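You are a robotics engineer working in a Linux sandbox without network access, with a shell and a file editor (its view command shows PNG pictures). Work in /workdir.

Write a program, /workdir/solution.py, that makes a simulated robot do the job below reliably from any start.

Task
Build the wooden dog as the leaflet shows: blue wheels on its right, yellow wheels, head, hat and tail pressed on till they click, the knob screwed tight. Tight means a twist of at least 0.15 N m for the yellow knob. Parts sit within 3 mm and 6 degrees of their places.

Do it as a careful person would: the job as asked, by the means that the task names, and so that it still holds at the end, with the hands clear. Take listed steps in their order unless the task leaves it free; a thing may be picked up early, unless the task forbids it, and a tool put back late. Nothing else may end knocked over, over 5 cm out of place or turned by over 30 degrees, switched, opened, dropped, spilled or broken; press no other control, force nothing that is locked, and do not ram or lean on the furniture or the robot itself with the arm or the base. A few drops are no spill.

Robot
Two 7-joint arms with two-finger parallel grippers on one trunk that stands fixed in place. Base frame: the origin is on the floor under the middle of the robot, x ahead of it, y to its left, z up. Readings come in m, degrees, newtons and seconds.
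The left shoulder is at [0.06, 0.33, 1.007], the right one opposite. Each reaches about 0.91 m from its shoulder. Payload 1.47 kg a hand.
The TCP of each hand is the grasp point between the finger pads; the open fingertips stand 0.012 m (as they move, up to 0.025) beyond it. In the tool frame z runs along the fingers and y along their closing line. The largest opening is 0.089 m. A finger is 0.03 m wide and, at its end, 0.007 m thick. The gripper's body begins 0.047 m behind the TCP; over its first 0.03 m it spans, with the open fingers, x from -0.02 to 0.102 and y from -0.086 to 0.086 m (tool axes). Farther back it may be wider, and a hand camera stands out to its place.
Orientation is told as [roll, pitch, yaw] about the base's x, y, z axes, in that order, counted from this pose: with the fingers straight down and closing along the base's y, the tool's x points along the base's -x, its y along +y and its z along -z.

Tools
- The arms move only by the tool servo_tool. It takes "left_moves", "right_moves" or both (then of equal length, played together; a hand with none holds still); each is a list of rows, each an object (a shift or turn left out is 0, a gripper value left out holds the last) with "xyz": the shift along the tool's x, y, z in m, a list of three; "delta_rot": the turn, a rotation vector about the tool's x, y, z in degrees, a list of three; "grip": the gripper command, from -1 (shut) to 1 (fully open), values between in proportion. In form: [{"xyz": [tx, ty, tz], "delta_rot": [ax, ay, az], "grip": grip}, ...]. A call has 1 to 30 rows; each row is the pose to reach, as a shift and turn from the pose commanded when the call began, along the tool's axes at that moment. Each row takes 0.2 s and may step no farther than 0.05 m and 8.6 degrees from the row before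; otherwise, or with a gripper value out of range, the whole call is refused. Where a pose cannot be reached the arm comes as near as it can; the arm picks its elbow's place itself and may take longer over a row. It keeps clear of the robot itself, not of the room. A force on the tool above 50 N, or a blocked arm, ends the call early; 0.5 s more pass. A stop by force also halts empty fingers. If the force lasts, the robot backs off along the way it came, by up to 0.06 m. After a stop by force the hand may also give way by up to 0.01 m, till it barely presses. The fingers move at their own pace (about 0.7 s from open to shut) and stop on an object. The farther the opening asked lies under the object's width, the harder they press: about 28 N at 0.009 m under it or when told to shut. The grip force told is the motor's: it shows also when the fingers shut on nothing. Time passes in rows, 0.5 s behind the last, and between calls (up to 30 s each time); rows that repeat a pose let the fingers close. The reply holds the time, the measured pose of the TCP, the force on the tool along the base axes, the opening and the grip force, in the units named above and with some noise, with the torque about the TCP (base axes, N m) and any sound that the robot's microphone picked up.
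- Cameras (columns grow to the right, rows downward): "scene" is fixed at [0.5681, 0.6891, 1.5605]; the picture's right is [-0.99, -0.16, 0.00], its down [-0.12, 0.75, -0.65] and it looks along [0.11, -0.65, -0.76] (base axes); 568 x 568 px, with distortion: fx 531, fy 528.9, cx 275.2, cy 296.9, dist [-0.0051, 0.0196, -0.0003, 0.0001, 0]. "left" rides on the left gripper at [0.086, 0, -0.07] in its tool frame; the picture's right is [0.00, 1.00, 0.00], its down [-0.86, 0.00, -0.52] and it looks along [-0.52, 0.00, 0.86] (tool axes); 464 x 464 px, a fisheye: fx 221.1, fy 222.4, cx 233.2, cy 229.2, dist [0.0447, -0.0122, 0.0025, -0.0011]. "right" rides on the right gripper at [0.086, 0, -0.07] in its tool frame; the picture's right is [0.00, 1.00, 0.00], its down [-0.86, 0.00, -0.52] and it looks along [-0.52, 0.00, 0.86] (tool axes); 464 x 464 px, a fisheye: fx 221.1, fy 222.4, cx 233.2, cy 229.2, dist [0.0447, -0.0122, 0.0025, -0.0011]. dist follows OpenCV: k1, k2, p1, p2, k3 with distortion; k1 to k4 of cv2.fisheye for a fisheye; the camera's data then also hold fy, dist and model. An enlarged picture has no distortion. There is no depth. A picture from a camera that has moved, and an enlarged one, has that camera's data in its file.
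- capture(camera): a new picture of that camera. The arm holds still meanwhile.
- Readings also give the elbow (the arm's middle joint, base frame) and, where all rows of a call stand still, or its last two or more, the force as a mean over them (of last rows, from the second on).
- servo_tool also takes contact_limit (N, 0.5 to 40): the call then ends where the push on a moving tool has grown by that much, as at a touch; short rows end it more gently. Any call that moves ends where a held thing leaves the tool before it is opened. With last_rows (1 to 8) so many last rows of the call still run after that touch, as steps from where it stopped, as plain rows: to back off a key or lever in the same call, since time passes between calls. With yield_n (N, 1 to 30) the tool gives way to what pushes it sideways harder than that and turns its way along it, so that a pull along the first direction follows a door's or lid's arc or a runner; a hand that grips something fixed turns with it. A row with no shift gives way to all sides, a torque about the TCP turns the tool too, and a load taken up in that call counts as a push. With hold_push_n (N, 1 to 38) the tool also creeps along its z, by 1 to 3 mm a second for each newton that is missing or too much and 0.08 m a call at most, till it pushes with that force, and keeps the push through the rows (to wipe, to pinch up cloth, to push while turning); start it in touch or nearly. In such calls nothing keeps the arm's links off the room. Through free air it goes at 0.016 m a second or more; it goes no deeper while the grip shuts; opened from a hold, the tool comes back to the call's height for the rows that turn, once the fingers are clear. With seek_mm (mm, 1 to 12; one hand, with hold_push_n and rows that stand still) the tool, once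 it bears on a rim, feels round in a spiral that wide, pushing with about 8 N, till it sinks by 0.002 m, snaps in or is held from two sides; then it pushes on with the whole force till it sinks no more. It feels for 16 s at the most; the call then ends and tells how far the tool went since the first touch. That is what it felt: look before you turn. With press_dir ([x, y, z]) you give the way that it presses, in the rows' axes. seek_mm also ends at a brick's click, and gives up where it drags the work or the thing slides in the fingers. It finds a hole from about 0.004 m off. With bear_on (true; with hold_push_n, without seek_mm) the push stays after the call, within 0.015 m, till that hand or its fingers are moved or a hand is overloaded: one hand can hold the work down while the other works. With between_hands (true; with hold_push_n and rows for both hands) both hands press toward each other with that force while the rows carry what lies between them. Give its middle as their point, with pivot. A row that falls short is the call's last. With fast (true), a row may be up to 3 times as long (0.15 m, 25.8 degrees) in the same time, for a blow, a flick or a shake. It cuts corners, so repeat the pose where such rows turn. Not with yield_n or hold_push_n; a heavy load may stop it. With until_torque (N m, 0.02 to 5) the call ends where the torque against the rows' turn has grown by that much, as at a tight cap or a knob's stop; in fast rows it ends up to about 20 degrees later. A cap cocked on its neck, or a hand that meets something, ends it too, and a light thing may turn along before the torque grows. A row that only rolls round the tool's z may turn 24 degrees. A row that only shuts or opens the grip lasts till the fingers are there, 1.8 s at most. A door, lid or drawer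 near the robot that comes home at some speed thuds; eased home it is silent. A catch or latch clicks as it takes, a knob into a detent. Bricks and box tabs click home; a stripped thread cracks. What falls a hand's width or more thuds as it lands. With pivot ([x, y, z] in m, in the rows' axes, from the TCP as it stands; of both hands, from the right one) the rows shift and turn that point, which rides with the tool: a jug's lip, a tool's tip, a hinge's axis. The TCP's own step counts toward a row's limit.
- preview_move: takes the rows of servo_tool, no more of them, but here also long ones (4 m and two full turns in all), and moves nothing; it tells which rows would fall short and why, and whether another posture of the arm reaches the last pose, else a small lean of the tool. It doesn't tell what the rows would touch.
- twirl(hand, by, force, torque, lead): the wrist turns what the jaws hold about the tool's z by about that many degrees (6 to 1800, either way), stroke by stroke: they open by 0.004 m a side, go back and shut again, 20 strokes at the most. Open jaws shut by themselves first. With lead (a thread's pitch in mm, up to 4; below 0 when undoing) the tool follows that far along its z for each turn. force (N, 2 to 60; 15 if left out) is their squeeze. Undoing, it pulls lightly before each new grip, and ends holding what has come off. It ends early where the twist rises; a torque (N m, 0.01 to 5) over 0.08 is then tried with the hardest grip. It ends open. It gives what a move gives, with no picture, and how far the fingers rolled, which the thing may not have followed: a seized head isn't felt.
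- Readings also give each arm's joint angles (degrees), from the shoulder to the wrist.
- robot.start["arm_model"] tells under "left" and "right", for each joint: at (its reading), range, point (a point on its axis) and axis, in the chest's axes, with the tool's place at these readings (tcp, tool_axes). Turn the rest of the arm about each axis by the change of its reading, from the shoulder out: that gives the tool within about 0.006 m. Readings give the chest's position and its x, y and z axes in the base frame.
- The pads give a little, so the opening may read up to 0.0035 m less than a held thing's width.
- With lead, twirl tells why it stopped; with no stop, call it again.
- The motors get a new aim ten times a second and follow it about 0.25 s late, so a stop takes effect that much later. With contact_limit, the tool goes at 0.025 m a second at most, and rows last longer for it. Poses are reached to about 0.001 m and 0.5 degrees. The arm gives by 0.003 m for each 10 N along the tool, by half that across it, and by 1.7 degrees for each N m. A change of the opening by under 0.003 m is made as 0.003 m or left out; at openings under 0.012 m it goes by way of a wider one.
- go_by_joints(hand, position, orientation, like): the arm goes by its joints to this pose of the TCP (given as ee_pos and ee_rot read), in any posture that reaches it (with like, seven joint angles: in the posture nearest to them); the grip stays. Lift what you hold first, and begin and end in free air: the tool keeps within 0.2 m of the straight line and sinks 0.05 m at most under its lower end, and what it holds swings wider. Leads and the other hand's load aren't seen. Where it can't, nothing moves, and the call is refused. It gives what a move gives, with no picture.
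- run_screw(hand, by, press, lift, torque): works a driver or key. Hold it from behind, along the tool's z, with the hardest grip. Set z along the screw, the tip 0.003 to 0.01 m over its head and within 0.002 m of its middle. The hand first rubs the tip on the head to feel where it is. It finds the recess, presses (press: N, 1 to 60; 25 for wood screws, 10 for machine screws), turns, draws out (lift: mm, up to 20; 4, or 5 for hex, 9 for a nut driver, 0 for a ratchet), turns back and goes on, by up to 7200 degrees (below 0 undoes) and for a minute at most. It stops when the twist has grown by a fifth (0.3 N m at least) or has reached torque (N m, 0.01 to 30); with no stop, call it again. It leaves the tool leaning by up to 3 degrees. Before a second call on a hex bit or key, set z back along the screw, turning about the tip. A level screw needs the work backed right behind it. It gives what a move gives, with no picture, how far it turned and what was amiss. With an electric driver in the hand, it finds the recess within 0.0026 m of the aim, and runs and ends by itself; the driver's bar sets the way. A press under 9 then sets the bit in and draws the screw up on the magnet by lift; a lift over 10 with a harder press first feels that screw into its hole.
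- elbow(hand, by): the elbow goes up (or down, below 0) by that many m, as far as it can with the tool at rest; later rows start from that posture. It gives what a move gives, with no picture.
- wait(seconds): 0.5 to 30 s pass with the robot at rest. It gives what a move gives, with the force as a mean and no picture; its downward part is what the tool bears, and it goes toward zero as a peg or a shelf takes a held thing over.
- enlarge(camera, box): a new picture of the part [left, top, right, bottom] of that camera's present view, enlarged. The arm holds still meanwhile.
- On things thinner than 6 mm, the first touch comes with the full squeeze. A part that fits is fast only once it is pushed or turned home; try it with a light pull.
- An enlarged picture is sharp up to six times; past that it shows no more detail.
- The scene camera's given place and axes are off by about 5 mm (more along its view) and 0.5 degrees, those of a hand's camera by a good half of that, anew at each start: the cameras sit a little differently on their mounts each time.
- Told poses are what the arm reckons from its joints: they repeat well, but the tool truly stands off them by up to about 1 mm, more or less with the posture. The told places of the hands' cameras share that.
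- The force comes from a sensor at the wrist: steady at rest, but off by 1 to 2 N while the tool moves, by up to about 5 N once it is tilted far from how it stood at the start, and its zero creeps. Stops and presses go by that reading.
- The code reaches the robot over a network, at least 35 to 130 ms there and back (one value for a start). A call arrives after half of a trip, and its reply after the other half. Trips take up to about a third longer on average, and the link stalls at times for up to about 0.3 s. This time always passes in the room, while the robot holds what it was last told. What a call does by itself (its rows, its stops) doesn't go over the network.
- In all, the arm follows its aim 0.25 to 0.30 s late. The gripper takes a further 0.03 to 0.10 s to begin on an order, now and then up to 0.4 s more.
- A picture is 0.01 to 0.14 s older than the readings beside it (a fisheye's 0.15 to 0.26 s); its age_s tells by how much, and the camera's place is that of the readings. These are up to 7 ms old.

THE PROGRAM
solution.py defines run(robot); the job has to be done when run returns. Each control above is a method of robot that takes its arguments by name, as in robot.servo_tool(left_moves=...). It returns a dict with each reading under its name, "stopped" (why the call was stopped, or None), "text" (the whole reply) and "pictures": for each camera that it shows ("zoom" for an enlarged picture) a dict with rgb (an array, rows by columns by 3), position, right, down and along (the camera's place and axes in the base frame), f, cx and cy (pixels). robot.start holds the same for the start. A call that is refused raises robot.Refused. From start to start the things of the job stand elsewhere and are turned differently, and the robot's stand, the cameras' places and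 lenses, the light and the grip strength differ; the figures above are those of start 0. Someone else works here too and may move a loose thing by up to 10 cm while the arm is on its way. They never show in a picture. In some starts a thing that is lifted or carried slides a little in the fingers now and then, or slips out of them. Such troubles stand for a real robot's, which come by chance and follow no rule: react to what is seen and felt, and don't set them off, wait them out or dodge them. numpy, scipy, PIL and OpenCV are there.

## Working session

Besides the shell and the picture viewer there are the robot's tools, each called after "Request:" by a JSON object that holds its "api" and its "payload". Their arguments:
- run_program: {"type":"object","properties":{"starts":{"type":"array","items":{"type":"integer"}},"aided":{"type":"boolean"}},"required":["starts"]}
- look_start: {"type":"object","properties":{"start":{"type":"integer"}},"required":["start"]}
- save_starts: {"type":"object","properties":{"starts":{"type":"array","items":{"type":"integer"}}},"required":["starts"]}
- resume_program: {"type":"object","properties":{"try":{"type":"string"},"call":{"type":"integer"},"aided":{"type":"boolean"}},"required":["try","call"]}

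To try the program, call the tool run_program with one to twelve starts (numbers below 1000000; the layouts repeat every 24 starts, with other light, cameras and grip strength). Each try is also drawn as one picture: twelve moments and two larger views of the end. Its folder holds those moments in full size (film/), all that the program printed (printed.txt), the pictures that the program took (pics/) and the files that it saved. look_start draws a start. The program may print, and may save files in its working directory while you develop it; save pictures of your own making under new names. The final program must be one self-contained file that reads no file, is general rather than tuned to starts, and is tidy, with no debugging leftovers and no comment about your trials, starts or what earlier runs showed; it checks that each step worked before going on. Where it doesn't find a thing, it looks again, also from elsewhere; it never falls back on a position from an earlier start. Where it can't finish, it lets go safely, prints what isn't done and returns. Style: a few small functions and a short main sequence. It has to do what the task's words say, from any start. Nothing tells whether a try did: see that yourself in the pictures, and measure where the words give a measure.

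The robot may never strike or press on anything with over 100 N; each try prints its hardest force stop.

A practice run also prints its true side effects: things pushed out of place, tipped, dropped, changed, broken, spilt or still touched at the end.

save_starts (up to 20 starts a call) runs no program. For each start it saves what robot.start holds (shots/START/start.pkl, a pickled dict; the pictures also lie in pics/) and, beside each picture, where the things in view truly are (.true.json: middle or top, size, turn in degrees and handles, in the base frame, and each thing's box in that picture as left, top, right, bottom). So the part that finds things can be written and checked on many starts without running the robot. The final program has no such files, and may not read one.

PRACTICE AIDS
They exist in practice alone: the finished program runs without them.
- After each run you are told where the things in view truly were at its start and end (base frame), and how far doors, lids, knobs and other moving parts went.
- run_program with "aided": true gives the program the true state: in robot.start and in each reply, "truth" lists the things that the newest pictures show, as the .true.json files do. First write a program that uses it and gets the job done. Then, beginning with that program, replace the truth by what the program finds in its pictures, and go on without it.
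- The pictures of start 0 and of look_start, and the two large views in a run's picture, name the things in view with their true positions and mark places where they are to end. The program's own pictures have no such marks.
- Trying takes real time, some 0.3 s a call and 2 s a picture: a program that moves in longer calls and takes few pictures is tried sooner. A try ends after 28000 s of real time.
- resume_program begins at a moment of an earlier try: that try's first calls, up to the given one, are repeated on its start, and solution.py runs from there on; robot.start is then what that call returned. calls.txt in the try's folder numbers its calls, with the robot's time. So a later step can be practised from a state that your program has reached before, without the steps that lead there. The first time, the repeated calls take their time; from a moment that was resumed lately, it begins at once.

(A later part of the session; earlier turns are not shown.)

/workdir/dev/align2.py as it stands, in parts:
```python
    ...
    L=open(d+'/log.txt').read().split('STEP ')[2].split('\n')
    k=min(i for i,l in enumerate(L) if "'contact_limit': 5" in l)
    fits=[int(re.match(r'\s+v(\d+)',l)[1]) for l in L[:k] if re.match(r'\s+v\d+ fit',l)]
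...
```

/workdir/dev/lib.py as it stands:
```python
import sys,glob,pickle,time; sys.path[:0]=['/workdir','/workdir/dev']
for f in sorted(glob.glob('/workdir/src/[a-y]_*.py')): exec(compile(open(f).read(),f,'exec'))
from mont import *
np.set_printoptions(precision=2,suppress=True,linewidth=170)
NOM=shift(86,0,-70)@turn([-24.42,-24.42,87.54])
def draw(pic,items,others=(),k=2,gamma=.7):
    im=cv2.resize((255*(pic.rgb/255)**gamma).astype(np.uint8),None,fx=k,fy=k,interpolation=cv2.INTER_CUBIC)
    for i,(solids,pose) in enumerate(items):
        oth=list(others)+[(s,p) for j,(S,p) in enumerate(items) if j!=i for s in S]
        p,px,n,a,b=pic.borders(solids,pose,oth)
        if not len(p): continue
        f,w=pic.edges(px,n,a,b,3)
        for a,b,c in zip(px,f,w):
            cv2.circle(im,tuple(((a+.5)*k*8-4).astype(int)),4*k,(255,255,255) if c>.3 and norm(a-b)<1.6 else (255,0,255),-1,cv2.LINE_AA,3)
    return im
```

```bash
cd /workdir; for s in 3 6 13; do echo == $s; grep -E "^(SCAN|CENTRE|SEEK|  HOLD|CLICK|MOVING|Trace)|PICK" runs/025_start$s/log.txt | cut -c1-230; done; cat /tmp/dA.txt /tmp/dB.txt
```

```text
== 3
    PICK tail left lean 0 -> 0 w20 tcp [ 0.    0.   28.49] to [613.07 -55.04 754.77] [-0.  0.  1.]
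SCAN level [-3.5  -2.62 -1.75 -0.88  0.    0.88  1.75  2.62  3.5 ] [11.53 11.63 11.53  9.83  9.33  5.43  6.92  6.83  6.83]
SCAN closing [-3.5  -2.62 -1.75 -0.88  0.    0.88  1.75  2.62  3.5 ] [10.13  9.63 10.03  9.73  9.23  9.23  9.83  9.83  9.73]
CENTRE 1.7155432992344843 0.15632441830295205
SEEK 1.3 [-0.82  0.58  0.  ] from 6.9 to -0.3 18s [ 0.1  0.3 -7.2] None
  HOLD [ 0.11 -0.43  1.02 -0.31  0.1   0.04]
SEEK 2 [ 0.82 -0.58 -0.  ] from 9.7 to 4.0 17s [-2.4  0.3 -5.7] None
  HOLD [-0.37 -0.4  -2.11 -0.64  0.31  0.01]
SEEK 2 [-0.58 -0.82  0.  ] from 7.0 to 3.0 17s [-1.  -0.7 -4. ] None
  HOLD [-2.71  0.15  0.71 -2.53  3.31 -0.1 ]
SEEK 2.7 [-0.82  0.58  0.  ] from 7.9 to 2.4 17s [-0.5 -1.1 -5.5] None
  HOLD [-2.35  0.15  1.04 -2.35  1.67 -0.03]
SEEK 3.4 [ 0.82 -0.58 -0.  ] from 8.0 to 2.5 5s [ 0.9  0.1 -5.5] stopped in row 3 (left hand): it sank and bears again, or is held from two sides; the commanded pose is now the measured one
  HOLD [ 0.16 -0.37 -1.63 -0.74 -0.58  0.01]
SEEK 3.4 [ 0.58  0.82 -0.  ] from 7.7 to 2.3 17s [ 0.7  1.5 -5.4] None
  HOLD [-2.31  0.06  1.02 -2.05  3.   -0.05]
SEEK 4.5 [-0.82  0.58  0.  ] from 6.6 to 2.4 17s [-0.5 -0.4 -4.2] None
  HOLD [ 0.2  -0.33 -1.55 -0.94 -0.81 -0.03]
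== 6
    PICK tail left lean 0 -> 0 w20 tcp [ 0.    0.   28.49] to [565.43  71.13 754.69] [0. 0. 1.]
SCAN level [-3.5  -2.62 -1.75 -0.88  0.    0.88  1.75  2.62  3.5 ] [11.56 11.76 11.36 10.86  7.36  6.66  6.66  5.86  6.26]
SCAN closing [-3.5  -2.62 -1.75 -0.88  0.    0.88  1.75  2.62  3.5 ] [11.46 11.56 10.96 10.16 10.26 10.26 11.56 11.36 11.56]
CENTRE 1.7781196447426135 -0.17995138606591837
SEEK 1.3 [-0.9   0.43  0.  ] from 6.1 to 1.9 18s [ 0.9  0.  -4.2] None
  HOLD [-0.28  0.19 -0.    0.21  1.01  0.03]
SEEK 2 [ 0.9  -0.43 -0.  ] from 11.4 to 1.7 5s [-1.4  1.5 -9.7] stopped in row 3 (left hand): it sank and bears again, or is held from two sides; the commanded pose is now the measured one
  HOLD [-0.37  0.17  0.02  0.34  1.5   0.02]
SEEK 2 [-0.43 -0.9   0.  ] from 11.3 to 1.4 6s [ 2.   2.8 -9.9] stopped in row 3 (left hand): it sank and bears again, or is held from two sides; the commanded pose is now the measured one
  HOLD [ 0.04  0.2   0.59  0.46  0.26 -0.01]
SEEK 2.7 [-0.9   0.43  0.  ] from 11.1 to 0.7 11s [ -0.6  -0.2 -10.4] stopped in row 3 (left hand): it sank and bears again, or is held from two sides; the commanded pose is now the measured one
  HOLD [ 0.08  0.28  1.15  0.66  0.43 -0.02]
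SEEK 3.4 [ 0.9  -0.43 -0.  ] from 10.4 to 7.5 17s [ 1.7  0.4 -2.9] None
  HOLD [ 0.  0.  0.  0.  0. -0.]
SEEK 3.4 [ 0.43  0.9  -0.  ] from 8.6 to 0.3 10s [ 1.4  2.3 -8.3] stopped in row 3 (left hand): it sank and bears again, or is held from two sides; the commanded pose is now the measured one
  HOLD [ 0.  0. -0. -0. -0.  0.]
SEEK 4.5 [-0.9   0.43  0.  ] from 7.6 to 0.6 8s [ 0.4  3.6 -7. ] stopped in row 3 (left hand): it sank and bears again, or is held from two sides; the commanded pose is now the measured one
  HOLD [-0. -0.  0. -0. -0. -0.]
== 13
    PICK tail left lean 0 -> 0 w20 tcp [ 0.    0.   28.49] to [578.79 145.87 754.87] [-0.  0.  1.]
SCAN level [-3.5  -2.62 -1.75 -0.88  0.    0.88  1.75  2.62  3.5 ] [11.73 11.63 11.63  6.43 10.53 10.13 10.53 10.43  6.52]
SCAN closing [-3.5  -2.62 -1.75 -0.88  0.    0.88  1.75  2.62  3.5 ] [11.72 11.93 11.63 11.63 11.52 11.73 11.73 11.53 11.63]
CENTRE 1.2945291297488137 1.303241444520601
SEEK 1.3 [-0.98  0.21  0.  ] from 11.7 to 10.1 17s [ 0.1  2.  -1.6] None
  HOLD [-0.38 -0.17 -0.08 -0.2   2.69 -0.06]
SEEK 2 [ 0.98 -0.21 -0.  ] from 11.4 to 2.0 14s [-1.6  1.9 -9.4] stopped in row 3 (left hand): it sank and bears again, or is held from two sides; the commanded pose is now the measured one
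  HOLD [-0.79 -0.15 -0.02 -0.38  4.86 -0.06]
SEEK 2 [-0.21 -0.98  0.  ] from 11.6 to 3.5 13s [-0.4  2.9 -8.1] stopped in row 3 (left hand): it sank and bears again, or is held from two sides; the commanded pose is now the measured one
  HOLD [-1.26 -0.17  0.27 -0.77  6.29 -0.2 ]
SEEK 2.7 [-0.98  0.21  0.  ] from 10.4 to 3.3 5s [ 0.   1.  -7.1] stopped in row 3 (left hand): it sank and bears again, or is held from two sides; the commanded pose is now the measured one
  HOLD [-1.3  -0.18  0.26 -0.68  6.31 -0.23]
SEEK 3.4 [ 0.98 -0.21 -0.  ] from 10.7 to 9.2 17s [ 1.2 -0.5 -1.5] None
  HOLD [0. 0. 0. 0. 0. 0.]
SEEK 3.4 [ 0.21  0.98 -0.  ] from 10.2 to 1.8 17s [ 0.9  0.5 -8.4] stopped in row 3 (left hand): it sank and bears again, or is held from two sides; the commanded pose is now the measured one
  HOLD [-0. -0.  0. -0.  0. -0.]
SEEK 4.5 [-0.98  0.21  0.  ] from 9.4 to 2.0 11s [ 0.7  0.2 -7.4] stopped in row 3 (left hand): it sank and bears again, or is held from two sides; the commanded pose is now the measured one
  HOLD [ 0. -0.  0.  0.  0. -0.]
0 blue:L0.4 blue:L0.5 body:R0.7@580,24 post:L1.3/15,40 _bod:L0.3@628,539 yell:L0.7 yell:L0.5 post:L1.6/40,15 post:L1.6/40,15 body:L0.8@620,0 sadd:R4.4 drum:R0.5 knob:R0.9 brace:L/68,up,b135,nose135 coll:L2.6 head:R2.4/30,60 head:R0.6 ears:R1.5 hat:R1.0 _tai:L3.2 _tai:L3.0/66,30 tail:L1.7 45s
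2 blue:L0.4 blue:L0.3 body:L0.5@620,128 post:L1.3/15,40 _bod:L0.6@591,648 yell:L0.5 yell:L0.7 post:L1.5/55,0 post:L1.5/55,0 body:L0.4@604,96 sadd:R1.6 drum:R1.0 knob:R1.0 brace:R/68,up,b-120,nose-120 coll:L0.8 head:L4.3/22,68 head:R0.5 ears:R1.4 hat:R0.9 _tai:L1.2 _tai:L3.3/66,30 tail:L0.6 138s
3 blue:L0.3 blue:L0.2 body:L0.5@604,32 post:R1.9/15,40 _bod:L0.4@585,514 yell:L0.6 yell:L0.5 post:L1.3/40,15 post:L1.3/40,15 body:L0.4@620,-48 sadd:R1.9 drum:R0.3 knob:R0.7 brace:L/45,dn,b105,nose-75 coll:R0.8 head:R0.5 ears:R2.0/30,30 hat:R0.7 tail:L0.7 144s
4 blue:L0.5 blue:L0.5 body:L0.8@660,104 post:L1.5/0,55 _bod:L0.5@708,386 yell:L1.0 yell:L1.2 post:L1.5/55,0 post:L1.5/55,0 body:L0.8@620,96 sadd:R2.3 drum:R1.0 knob:R2.0/30,30 brace:L/45,dn,b90,nose90 coll:L1.3 head:L1.9/60,30 head:L0.4 ears:R2.5/30,30 hat:R1.6 _tai:L1.3 _tai:L4.5/66,30 tail:L1.2 64s
5 blue:L0.4 blue:L0.4 body:L1.2/30,30@628,80 post:L1.4/0,55 _bod:L0.7@655,592 yell:L0.6 yell:L3.7 post:L1.6/55,0 post:L1.6/55,0 body:L0.6@604,72 sadd:R1.8 drum:R0.5 knob:R1.3 brace:R/45,dn,b-90,nose90 coll:L0.9 head:R2.0/60,30 head:R0.8 ears:L3.0 hat:R1.2 _tai:L3.5 _tai:L3.5/66,30 tail:L1.2 86s
7 blue:L0.5 blue:L0.3 body:L0.7/30,30@660,152 post:L2.3/45,10 _bod:L0.9@646,619 yell:L0.6 yell:L1.0 post:L1.8/55,0 post:L1.8/55,0 body:L0.5@708,344 sadd:L1.5 drum:R0.6 drum:L0.6 knob:R0.6 knob:L1.0 brace:R/68,up,b-120,nose-120 coll:L0.9 head:R2.1/60,30 head:L0.8 ears:R4.1/60,60 hat:R3.2/60,60 _tai:L2.0 _tai:L3.5/66,30 tail:L1.1 94s
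8 blue:L0.6 blue:L0.4 body:R0.9@612,16 post:L1.5/0,55 _bod:L0.6@607,544 yell:L0.5 yell:L0.6 post:L1.4/40,15 post:L1.4/40,15 body:L0.5@572,8 sadd:R1.2 drum:R0.5 knob:R1.0 brace:L/45,dn,b90,nose90 coll:L0.8 head:R2.4/30,60 head:R0.7 ears:R1.4 hat:R0.9 _tai:L5.6/66,30 tail:L1.2 30s
9 blue:L0.4 blue:L0.7/30,30 body:R0.7@654,-9 post:R2.6/15,40 _bod:L1.1@631,456 yell:L0.6 yell:L0.7 post:L1.3/55,0 post:L1.3/55,0 body:L0.6@668,176 sadd:L1.8 drum:R1.1/30,30 knob:R1.6/30,30 brace:R/45,dn,b-90,nose90 coll:L2.2 head:R2.7/30,60 head:L0.9 ears:R6.1/68,68 hat:R2.2/45,45 _tai:L6.3 _tai:L3.1/66,30 tail:L1.2 40s
10 blue:L0.5 blue:L0.4 body:L0.7@612,56 post:L1.4/0,55 _bod:L0.6@615,600 yell:L0.5 yell:L0.6 post:L1.5/55,0 post:L1.5/55,0 body:L0.5@572,48 sadd:R1.4 drum:R0.4 knob:R0.9 brace:L/45,dn,b90,nose90 coll:L0.7 head:R2.6/30,60 head:R0.5 ears:R1.7 hat:R1.0 _tai:L2.0 _tai:L3.1/66,30 tail:L1.1 278s
11 blue:L0.2 blue:L0.4 body:L0.7@681,36 post:L1.8/0,55 _bod:L0.6@612,587 yell:L0.7 yell:L0.6 post:L1.6/40,15 post:L1.6/40,15 body:L0.6@644,48 sadd:R1.7 drum:R0.6 knob:R1.0 brace:L/45,dn,b75,nose75 coll:L1.0 head:R2.2/45,45 head:R0.8/30,30 ears:R1.9/30,30 hat:R1.3 _tai:L1.5 _tai:L3.0/66,30 tail:L0.9 71s
12 blue:L0.4 blue:L0.5 body:L1.4/30,30@739,222 post:L2.6/0,55 _bod:L0.7@655,496 yell:L0.6 yell:L0.8 post:L1.4/55,0 post:L1.4/55,0 body:L0.7@660,-40 sadd:R1.5 drum:R0.5 knob:R1.1 brace:L/68,up,b120,nose120 coll:L1.6 head:R2.0/22,22 head:R2.2/60,30 head:R0.7 ears:R1.7 hat:R1.0 _tai:L1.5 _tai:L3.3/66,30 tail:R0.9 110s
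14 blue:L0.4 blue:L0.5 body:L1.7/45,45@668,176 post:L2.1/45,10 _bod:L0.7@655,496 yell:L0.6 yell:L0.8 post:L1.4/55,0 post:L1.4/55,0 body:L0.6@628,208 sadd:R2.6/30,30 drum:R1.0/30,30 knob:R1.6/30,30 brace:R/45,dn,b-90,nose90 coll:L1.1 head:R2.2/60,30 head:L0.7 ears:R4.2/60,60 hat:R2.1/45,45 _tai:L5.5 _tai:L3.1/66,30 tail:L1.1 50s
```

```bash
cd /workdir; for s in 0 1 2 4 5 7 8 9 17; do echo == $s; grep -E "^(STEP|SPILL|MISHAP|RECOV|GAVE|NO SP|Trace)|DRAG|UNWOUND|joints|REFUSED|out of reach" runs/025_start$s/log.txt | cut -c1-150; done
```

```text
== 0
STEP hat
SPILL hat at [ 603.97 -411.79  755.7 ] up [-0.86 -0.5  -0.01]
RECOVERED hat [-0.01  0.    1.  ]
STEP saddle
SPILL saddle at [ 608.43 -175.74  764.61] up [-0.    0.97  0.26]
MISHAP the saddle met something on its way down
    joints right [  36.2   28.7    4.8  134.1 -131.9   54.5  164. ]
RECOVERED saddle [ 0. -0.  1.]
STEP yellow wheel
    joints left [  43.    20.2  -15.9  141.4 -109.1   46.9  160.8]
SPILL yellow wheel at [533.13 256.81 772.03] up [ 0.87 -0.    0.5 ]
RECOVERED yellow wheel [ 0. -0.  1.]
== 1
STEP knob
SPILL knob at [ 613.29 -506.16  755.95] up [-0.25  0.93  0.26]
RECOVERED knob [ 0. -0.  1.]
STEP ears
SPILL ears at [ 625.42 -264.68  752.91] up [-1.  0. -0.]
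    UNWOUND right
RECOVERED ears [0.01 0.   1.  ]
STEP tail
SPILL tail at [711.04 297.87 758.93] up [-0.26 -0.97 -0.03]
RECOVERED tail [-0.  0.  1.]
== 2
STEP drum
SPILL drum at [ 533.   -272.58  762.62] up [-0.26 -0.97 -0.  ]
RECOVERED drum [-0.01 -0.    1.  ]
STEP collar
SPILL collar at [522.91 274.22 764.63] up [ 0.23 -0.83  0.5 ]
RECOVERED collar [ 0. -0.  1.]
STEP hat
    UNWOUND right
SPILL hat at [745.14 -96.72 757.44] up [-0.96 -0.26  0.01]
RECOVERED hat [-0.01  0.    1.  ]
== 4
STEP blue wheel
SPILL blue wheel at [732.55 277.94 759.56] up [-1. -0. -0.]
RECOVERED blue wheel [-0. -0.  1.]
STEP knob
SPILL knob at [ 715.96 -318.84  759.79] up [-0.49  0.87  0.  ]
RECOVERED knob [-0. -0.  1.]
STEP saddle
SPILL saddle at [ 586.57 -233.58  762.13] up [-1.   -0.   -0.01]
    joints right [  92.4   52.8  -69.8  134.6  175.3   23.5 -117.9]
RECOVERED saddle [-0.  0.  1.]
== 5
STEP yellow wheel
SPILL yellow wheel at [629.1  445.67 759.04] up [0.87 0.   0.5 ]
RECOVERED yellow wheel [-0. -0.  1.]
STEP head
SPILL head at [ 727.35 -138.52  760.59] up [-0.   -0.26  0.97]
    joints left [-128.8  -57.2  148.1   80.7  116.1   46.9 -116. ]
RECOVERED head [ 0. -0.  1.]
STEP ears
SPILL ears at [ 620.73 -126.07  770.  ] up [-0.97  0.    0.26]
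     #218 t464 servo r  [598.9 139.5 822.5] F [-0.5, 0.0, -0.2] T [-0.01, -0.07, -0.04] w59.2 g24  right hand out of reach, approached as far as the a
     #219 t465 servo r  [598.7 139.7 822.5] F [-0.7, 0.0, -0.1] T [-0.02, -0.07, -0.04] w59.2 g24  right hand out of reach, approached as far as the a
     #220 t467 servo r  [599.8 138.5 884.8] F [-0.7, 0.0, -0.3] T [-0.01, -0.08, -0.03] w59.2 g24  right hand out of reach, approached as far as the a
    UNWOUND right
    joints left [-76.1 -95.3 117.7  98.7 122.6  -4.6 -21.5]
RECOVERED ears [-0.  0.  1.]
== 7
STEP tail
SPILL tail at [735.84 478.69 755.93] up [0.   0.01 1.  ]
RECOVERED tail [0. 0. 1.]
STEP hat
SPILL hat at [ 746.41 -359.99  750.1 ] up [-0.97 -0.    0.26]
    UNWOUND right
RECOVERED hat [-0.01 -0.    1.  ]
STEP collar
    joints left [ 121.8  -49.2 -134.1  116.7 -161.7   38.5  133.6]
SPILL collar at [689.16 478.46 756.36] up [0.84 0.23 0.5 ]
RECOVERED collar [-0. -0.  1.]
== 8
STEP ears
SPILL ears at [ 743.61 -234.58  761.14] up [-1.   -0.01  0.  ]
RECOVERED ears [0. 0. 1.]
STEP yellow wheel
    joints left [-25.5  21.7  32.5 137.6 139.9  34.2   6.6]
SPILL yellow wheel at [566.71 182.49 765.34] up [-0.84 -0.23  0.5 ]
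RECOVERED yellow wheel [-0. -0.  1.]
STEP knob
SPILL knob at [ 616.52 -397.74  760.76] up [-0.25  0.93  0.26]
    joints right [  97.3  -84.5 -118.6  113.8 -140.5    2.2   44.1]
    UNWOUND right
RECOVERED knob [-0.  0.  1.]
== 9
STEP saddle
NO SPILL SITE
SPILL saddle at [ 609.22 -154.74  763.76] up [ 0. -0.  1.]
RECOVERED saddle [-0. -0.  1.]
STEP blue wheel
NO SPILL SITE
SPILL blue wheel at [583.49 -64.51 752.57] up [0.01 0.   1.  ]
RECOVERED blue wheel [0. 0. 1.]
STEP drum
MISHAP in spill the grip on the drum missed
RECOVERED drum [-0.  0.  1.]
== 17
STEP tail
SPILL tail at [591.75 410.66 739.73] up [-0.26  0.97  0.01]
RECOVERED tail [-0. -0.  1.]
STEP head
MISHAP in spill the right hand met something on its way down
    joints right [   8.6   37.5  -19.   117.9  100.2   63.2 -147.6]
RECOVERED head [0. 0. 1.]
STEP tail
SPILL tail at [752.27 213.68 747.13] up [-1.  0. -0.]
RECOVERED tail [-0. -0.  1.]
```

```bash
cd /workdir; awk '/^STEP saddle/{f=1} /^STEP yellow/{f=0} f' runs/025_start0/log.txt | grep -vE "search (body|blue|yellow|drum|ears|collar|knob|hat|tail|head)" | sed -E "s/servo //; s/'contact_limit'/cl/; s/ T \[[^]]*\]//; s/^ +/ /" | cut -c1-170 | head -48; for s in 1 7 17 8 4; do grep -hE "^(STEP)|PICK" runs/025_start$s/log.txt | cut -c1-150; done
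```

```text
STEP saddle
 #132 t279 r {cl: 6} [ 546.9 -120.7  800. ] F [0.0, -0.5, 0.4] w34.8 g0  
 v19 search saddle 0.93 [ 566.64 -111.65  705.33] up [-0. -0.  1.]
 PICK saddle left lean 30 -> 30 w50 tcp [ 0.    9.31 34.13] to [ 566.64 -111.65  705.33] [-0. -0.  1.]
 #140 t299 l {cl: 6} [ 566.2 -101.5  739.4] F [0.0, 0.8, -0.7] w61.9 g0  
 #145 t312 l {cl: 6} [ 606.9 -163.1  777.6] F [0.3, 1.1, -1.5] w49.9 g28  
SPILL saddle at [ 608.43 -175.74  764.61] up [-0.    0.97  0.26]
 v20 search saddle 0.73 [ 597.7  -116.77  704.95] up [-0.  0.  1.]
 #165 t360 r {cl: 6} [ 578.3 -127.3  799.3] F [-0.3, -0.1, 0.2] w34.8 g0  
 v24 search saddle 0.74 [ 594.65 -111.24  704.63] up [-0. -0.  1.]
 PICK saddle left lean 30 -> 30 w50 tcp [-0.   -9.31 34.13] to [556. -72. 705.] [0. 0. 1.]
 #173 t381 l {cl: 6} [ 592.8 -102.5  739.1] F [0.3, 0.6, -1.1] w61.9 g0  
 v25 fit green 4 share 0.41 at [ 594.93 -112.8   708.67] moved [-1.45 -0.39  3.91 -0.85  0.94 -0.33]
 v25 fit green 4 share 0.69 at [ 592.66 -108.91  709.54] moved [  2.87   0.91   4.79   3.73 -17.49  -1.05]
 #179 t388 l {cl: 6} [555.2 -56.8 756.6] F [0.4, 1.1, -1.7] w49.9 g28  
 v26 fit green 4 share 0.71 at [556.32 -71.97 730.9 ] moved [-0.13 -0.06  0.3  -0.04  0.03 -0.08]
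 #183 t393 l {cl: 4} [554.6 -56.8 739.8] F [0.3, 0.9, -1.8] w49.9 g28 6: TOUCH 
MISHAP the saddle met something on its way down
 #185 t400 l {cl: 3} [555.  -57.1 751.1] F [0.3, 1.2, -1.5] w49.9 g27  
 #186 t401 l {cl: 3} [554.7 -56.9 739.9] F [0.3, 1.2, -1.3] w49.9 g28 6: TOUCH 
 v27 search saddle 0.81 [558.44 -79.33 704.95] up [-0.  0.  1.]
 #207 t449 r {cl: 6} [539.6 -89.6 798.8] F [-0.2, -0.3, 0.1] w46.8 g0  
 v31 search saddle 0.77 [556.7  -80.2  725.98] up [ 0.  0. -1.]
 PICK saddle right lean 25 -> 65 w58 tcp [-7.28  0.   -9.62] to [537.5 -72.  730. ] [-1.  0.  0.]
 #214 t474 r {cl: 6} [548.8 -80.  735.9] F [-0.4, -0.2, -0.2] w69.6 g0  
 joints right [  36.2   28.7    4.8  134.1 -131.9   54.5  164. ]
 #219 t486 r {cl: 6} [528.5 -72.  762.5] F [-0.1, -0.3, -0.3] w58.1 g28  
 v32 fit green 4 share 0.94 at [537.79 -72.27 754.06] moved [ 0.3   0.15 -1.12 -0.13 -0.3  -0.15]
 #223 t490 r {cl: 4} [527.6 -71.6 743.1] F [-0.3, -0.3, -0.3] w58.1 g28  
 #228 t496 r {cl: 3} [528.  -71.4 738.4] F [-0.2, -0.2, 0.2] w58.1 g28 8: TOUCH 
 #233 t504 r {cl: 6} [533.6 -71.5 800.1] F [-0.2, -0.4, -0.1] w70.1 g0  
 v33 search saddle 0.71 [537.65 -71.26 729.91] up [-1.  0.  0.]
 PICK saddle right lean 30 -> 60 w58 tcp [-8.86  0.   19.12] to [564. -56. 712.] [0. 0. 1.]
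 #239 t520 r {cl: 6} [557.  -71.1 738.3] F [-0.1, -0.4, 0.0] w70.1 g0  
 #243 t528 r {cl: 6} [556.4 -61.  756.5] F [-0.3, -0.3, -0.3] w58.1 g28  
 v34 fit green 4 share 0.94 at [563.94 -56.45 736.52] moved [ 0.02  0.04 -0.76 -0.33  1.08 -0.17]
 #247 t532 r {cl: 4} [557.1 -60.3 737.1] F [-0.4, -0.2, -0.3] w58.1 g28  
 #252 t539 r {cl: 3} [557.  -59.9 729.3] F [-0.3, -0.3, 0.4] w58.1 g28 11: TOUCH 
 #257 t547 r {cl: 6} [544.5 -66.8 799.8] F [-0.3, -0.3, 0.1] w70.3 g0  
 v35 search saddle 0.98 [563.66 -56.1  704.94] up [-0.  0.  1.]
 PICK saddle right lean 0 -> 0 w58 tcp [ 0.    0.   24.23] to [564. -56. 705.] [0. 0. 1.]
 #263 t559 r {cl: 6} [562.9 -55.7 728.9] F [-0.2, -0.4, -0.2] w70.3 g0  
 v36 fit green 4 share 0.85 at [563.55 -55.59 704.93] moved [-0.75  0.06  0.17 -0.03 -0.43 -0.01]
 #269 t566 r {cl: 6} [563.4 -55.7 754. ] F [-0.2, -0.6, -0.4] w58.1 g28  
 v37 fit green 4 share 0.88 at [564.49 -55.09 730.08] moved [-0.37  0.01  0.34 -0.03  0.27  0.01]
 #273 t570 r {cl: 4} [563.2 -56.8 733.9] F [0.0, -0.5, -0.2] w58.1 g28  
 #277 t575 r {cl: 3} [563.6 -56.7 728.5] F [0.1, -0.3, 0.1] w58.1 g28 8: TOUCH 
 #282 t583 r {cl: 6} [544.  -67.4 799.1] F [-0.3, -0.5, -0.4] w70.3 g0  
STEP knob
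    PICK knob right lean 30 -> 30 w28 tcp [-1.12  4.19 32.51] to [ 658.33 -489.4   710.28] [-0.  0.  1.]
    PICK knob right lean 0 -> 0 w28 tcp [ 0.    0.   28.29] to [ 668. -328.  710.] [0. 0. 1.]
STEP ears
    PICK ears right lean 45 -> 45 w58 tcp [-7.18  0.   31.18] to [523.11 -60.29 705.14] [0. 0. 1.]
    PICK ears right lean 30 -> 68 w58 tcp [18.53  0.   23.94] to [ 564. -144.  712.] [0. 0. 1.]
    PICK ears right lean 0 -> 0 w58 tcp [ 0.    0.   34.16] to [ 564. -144.  705.] [0. 0. 1.]
STEP tail
    PICK tail left lean 15 -> 15 w48 tcp [-18.68   4.78  21.83] to [730.8  325.07 721.77] [-0.99  0.   -0.11]
    PICK tail left lean 1 -> 1 w20 tcp [-20.91   0.     9.17] to [572.   432.71 716.8 ] [-0.99  0.   -0.1 ]
    PICK tail left lean 66 -> 30 w20 tcp [-16.56   0.    25.68] to [572. 416. 712.] [0. 0. 1.]
    PICK tail left lean 0 -> 0 w20 tcp [ 0.    0.   28.49] to [628. 256. 710.] [0. 0. 1.]
STEP tail
    PICK tail left lean 51 -> 51 w20 tcp [-21.91   0.    18.77] to [755.84 466.74 721.44] [-0.99  0.   -0.1 ]
    PICK tail left lean 15 -> 15 w20 tcp [-0.   -5.43 31.28] to [716. 344. 710.] [0. 0. 1.]
STEP hat
    PICK hat right lean 30 -> 30 w24 tcp [-4.4   0.   32.62] to [ 748.95 -239.15  710.02] [-0. -0.  1.]
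    PICK hat right lean 22 -> 68 w24 tcp [-19.4    0.    18.84] to [ 612. -272.  717.] [0. 0. 1.]
    PICK hat right lean 0 -> 0 w24 tcp [ 0.    0.   28.43] to [ 724. -264.  710.] [0. 0. 1.]
STEP collar
    PICK collar left lean 0 -> 0 w38 tcp [ 0.    0.   26.08] to [664.07 442.79 710.1 ] [-0.  0.  1.]
    PICK collar left lean 0 -> 0 w38 tcp [-0.   -7.   26.08] to [700. 424. 710.] [0. 0. 1.]
STEP tail
    PICK tail left lean 45 -> 45 w20 tcp [-2.56  9.56 30.79] to [704.02 374.62 709.87] [-0. -0.  1.]
    PICK tail left lean 66 -> 30 w20 tcp [-19.16   0.    24.18] to [668. 272. 717.] [0. 0. 1.]
    PICK tail left lean 0 -> 0 w20 tcp [ 0.    0.   28.49] to [676. 272. 710.] [0. 0. 1.]
STEP head
    PICK head right lean 30 -> 30 w71 tcp [11.5   6.23 13.4 ] to [ 558.77 -238.15  733.45] [-0.  1. -0.]
    PICK head right lean 30 -> 60 w71 tcp [ 11.5  -12.29  24.1 ] to [ 612. -240.  710.] [0. 0. 1.]
    PICK head right lean 15 -> 15 w46 tcp [ 3.15 -0.   35.77] to [ 596. -232.  710.] [0. 0. 1.]
STEP tail
    PICK tail left lean 45 -> 45 w20 tcp [-9.89  0.   30.79] to [676.26 272.34 709.88] [-0. -0.  1.]
    PICK tail left lean 0 -> 0 w48 tcp [-16.74   0.    22.03] to [572.   528.71 716.8 ] [-0.99  0.   -0.1 ]
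    PICK tail left lean 66 -> 30 w20 tcp [-16.56   0.    25.68] to [572. 512. 712.] [0. 0. 1.]
    PICK tail left lean 0 -> 0 w20 tcp [ 0.    0.   28.49] to [684. 216. 710.] [0. 0. 1.]
STEP ears
    PICK ears right lean 45 -> 45 w58 tcp [-9.66  0.   33.66] to [ 659.61 -193.58  710.43] [0. 0. 1.]
    PICK ears right lean 45 -> 37 w58 tcp [-7.18  0.    6.92] to [536.13 -39.91 728.38] [-0.99  0.   -0.14]
    PICK ears right lean 30 -> 68 w58 tcp [-15.91   0.    30.43] to [556. -56. 705.] [0. 0. 1.]
    PICK ears right lean 0 -> 0 w58 tcp [ 0.    0.   34.16] to [556. -56. 705.] [0. 0. 1.]
STEP yellow wheel
    PICK yellow wheel left lean 0 -> 0 w48 tcp [ 0.    0.   25.92] to [555.51 219.19 710.22] [ 0. -0.  1.]
    PICK yellow wheel left lean 0 -> 0 w48 tcp [ 0.    0.   25.92] to [588. 280. 710.] [0. 0. 1.]
STEP knob
    PICK knob right lean 30 -> 30 w28 tcp [-1.12  4.19 32.51] to [ 671.35 -393.73  710.28] [-0. -0.  1.]
    PICK knob right lean 16 -> 16 w28 tcp [-20.01   5.36   9.19] to [ 629.26 -363.68  723.7 ] [-1.  0.  0.]
    PICK knob right lean 30 -> 60 w28 tcp [-18.01   0.    21.4 ] to [ 636. -352.  717.] [0. 0. 1.]
    PICK knob right lean 0 -> 0 w28 tcp [ 0.    0.   28.29] to [ 644. -224.  710.] [0. 0. 1.]
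STEP blue wheel
    PICK blue wheel left lean 45 -> 45 w8 tcp [-9.74  0.   53.74] to [732.94 271.52 710.36] [ 0. -0.  1.]
    PICK blue wheel left lean 15 -> 15 w8 tcp [-3.56  0.   57.3 ] to [588. 176. 705.] [0. 0. 1.]
STEP knob
    PICK knob right lean 45 -> 45 w28 tcp [-4.88  8.45 30.65] to [ 770.45 -307.97  710.17] [-0.  0.  1.]
    PICK knob right lean 16 -> 16 w28 tcp [-20.6    5.52  16.16] to [ 692.   -245.48  723.7 ] [-1.  0.  0.]
    PICK knob right lean 30 -> 60 w28 tcp [-18.01   0.    21.4 ] to [ 692. -232.  717.] [0. 0. 1.]
    PICK knob right lean 0 -> 0 w28 tcp [ 0.    0.   28.29] to [ 700. -224.  710.] [0. 0. 1.]
STEP saddle
    PICK saddle right lean 45 -> 45 w58 tcp [-7.24  0.   31.14] to [ 597.35 -206.39  709.79] [-0.  0.  1.]
    PICK saddle right lean 60 -> 30 w58 tcp [-8.62  0.   28.93] to [ 628. -224.  710.] [0. 0. 1.]
    PICK saddle right lean 0 -> 0 w58 tcp [ 0.    0.   27.73] to [ 620. -208.  710.] [0. 0. 1.]
```

```bash
cd /workdir; cat dev/show.py | head -40; python dev/show.py 025_start0 20 24 25 26 31
```

```text
"""show.py RUNDIR n n n ... : overlays of the fits in saved views"""
exec(open('/workdir/dev/lib.py').read())
def load(run,i):
    v=pickle.load(open(f'{run}/v{int(i):03d}.pkl','rb')); p=Picture(v['data'],v['pose'])
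    for f in v['fits']:
        f['solids']=[Solid(a,b) for a,b,c in f['solids']]; f['others']=[(Solid(a,b),c) for a,b,c in f['others']]
    return p,v['fits']
if __name__=='__main__' and len(sys.argv)>2:
    run=glob.glob('/workdir/runs/'+sys.argv[1])[0]; ims=[]
    for i in sys.argv[2:]:
        p,F=load(run,i); im=(255*(p.rgb/255)**.7).astype(np.uint8).copy()
        for f in F:
            pts,px,n,a,b=p.borders(f['solids'],f['pose'],f['others'])
            if not len(px): continue
            g,w=p.edges(px,n,a,b,3)
            for a,b,c in zip(px,g,w): cv2.circle(im,tuple((a*8).astype(int)),5,(255,255,255) if c>.3 and norm(a-b)<1.6 else (255,0,255),-1,cv2.LINE_AA,3)
        cv2.putText(im,i,(5,20),0,.7,(0,255,0),2); ims.append(im)
    mont(ims,'/workdir/pics/a.png',min(4,len(ims)))
```

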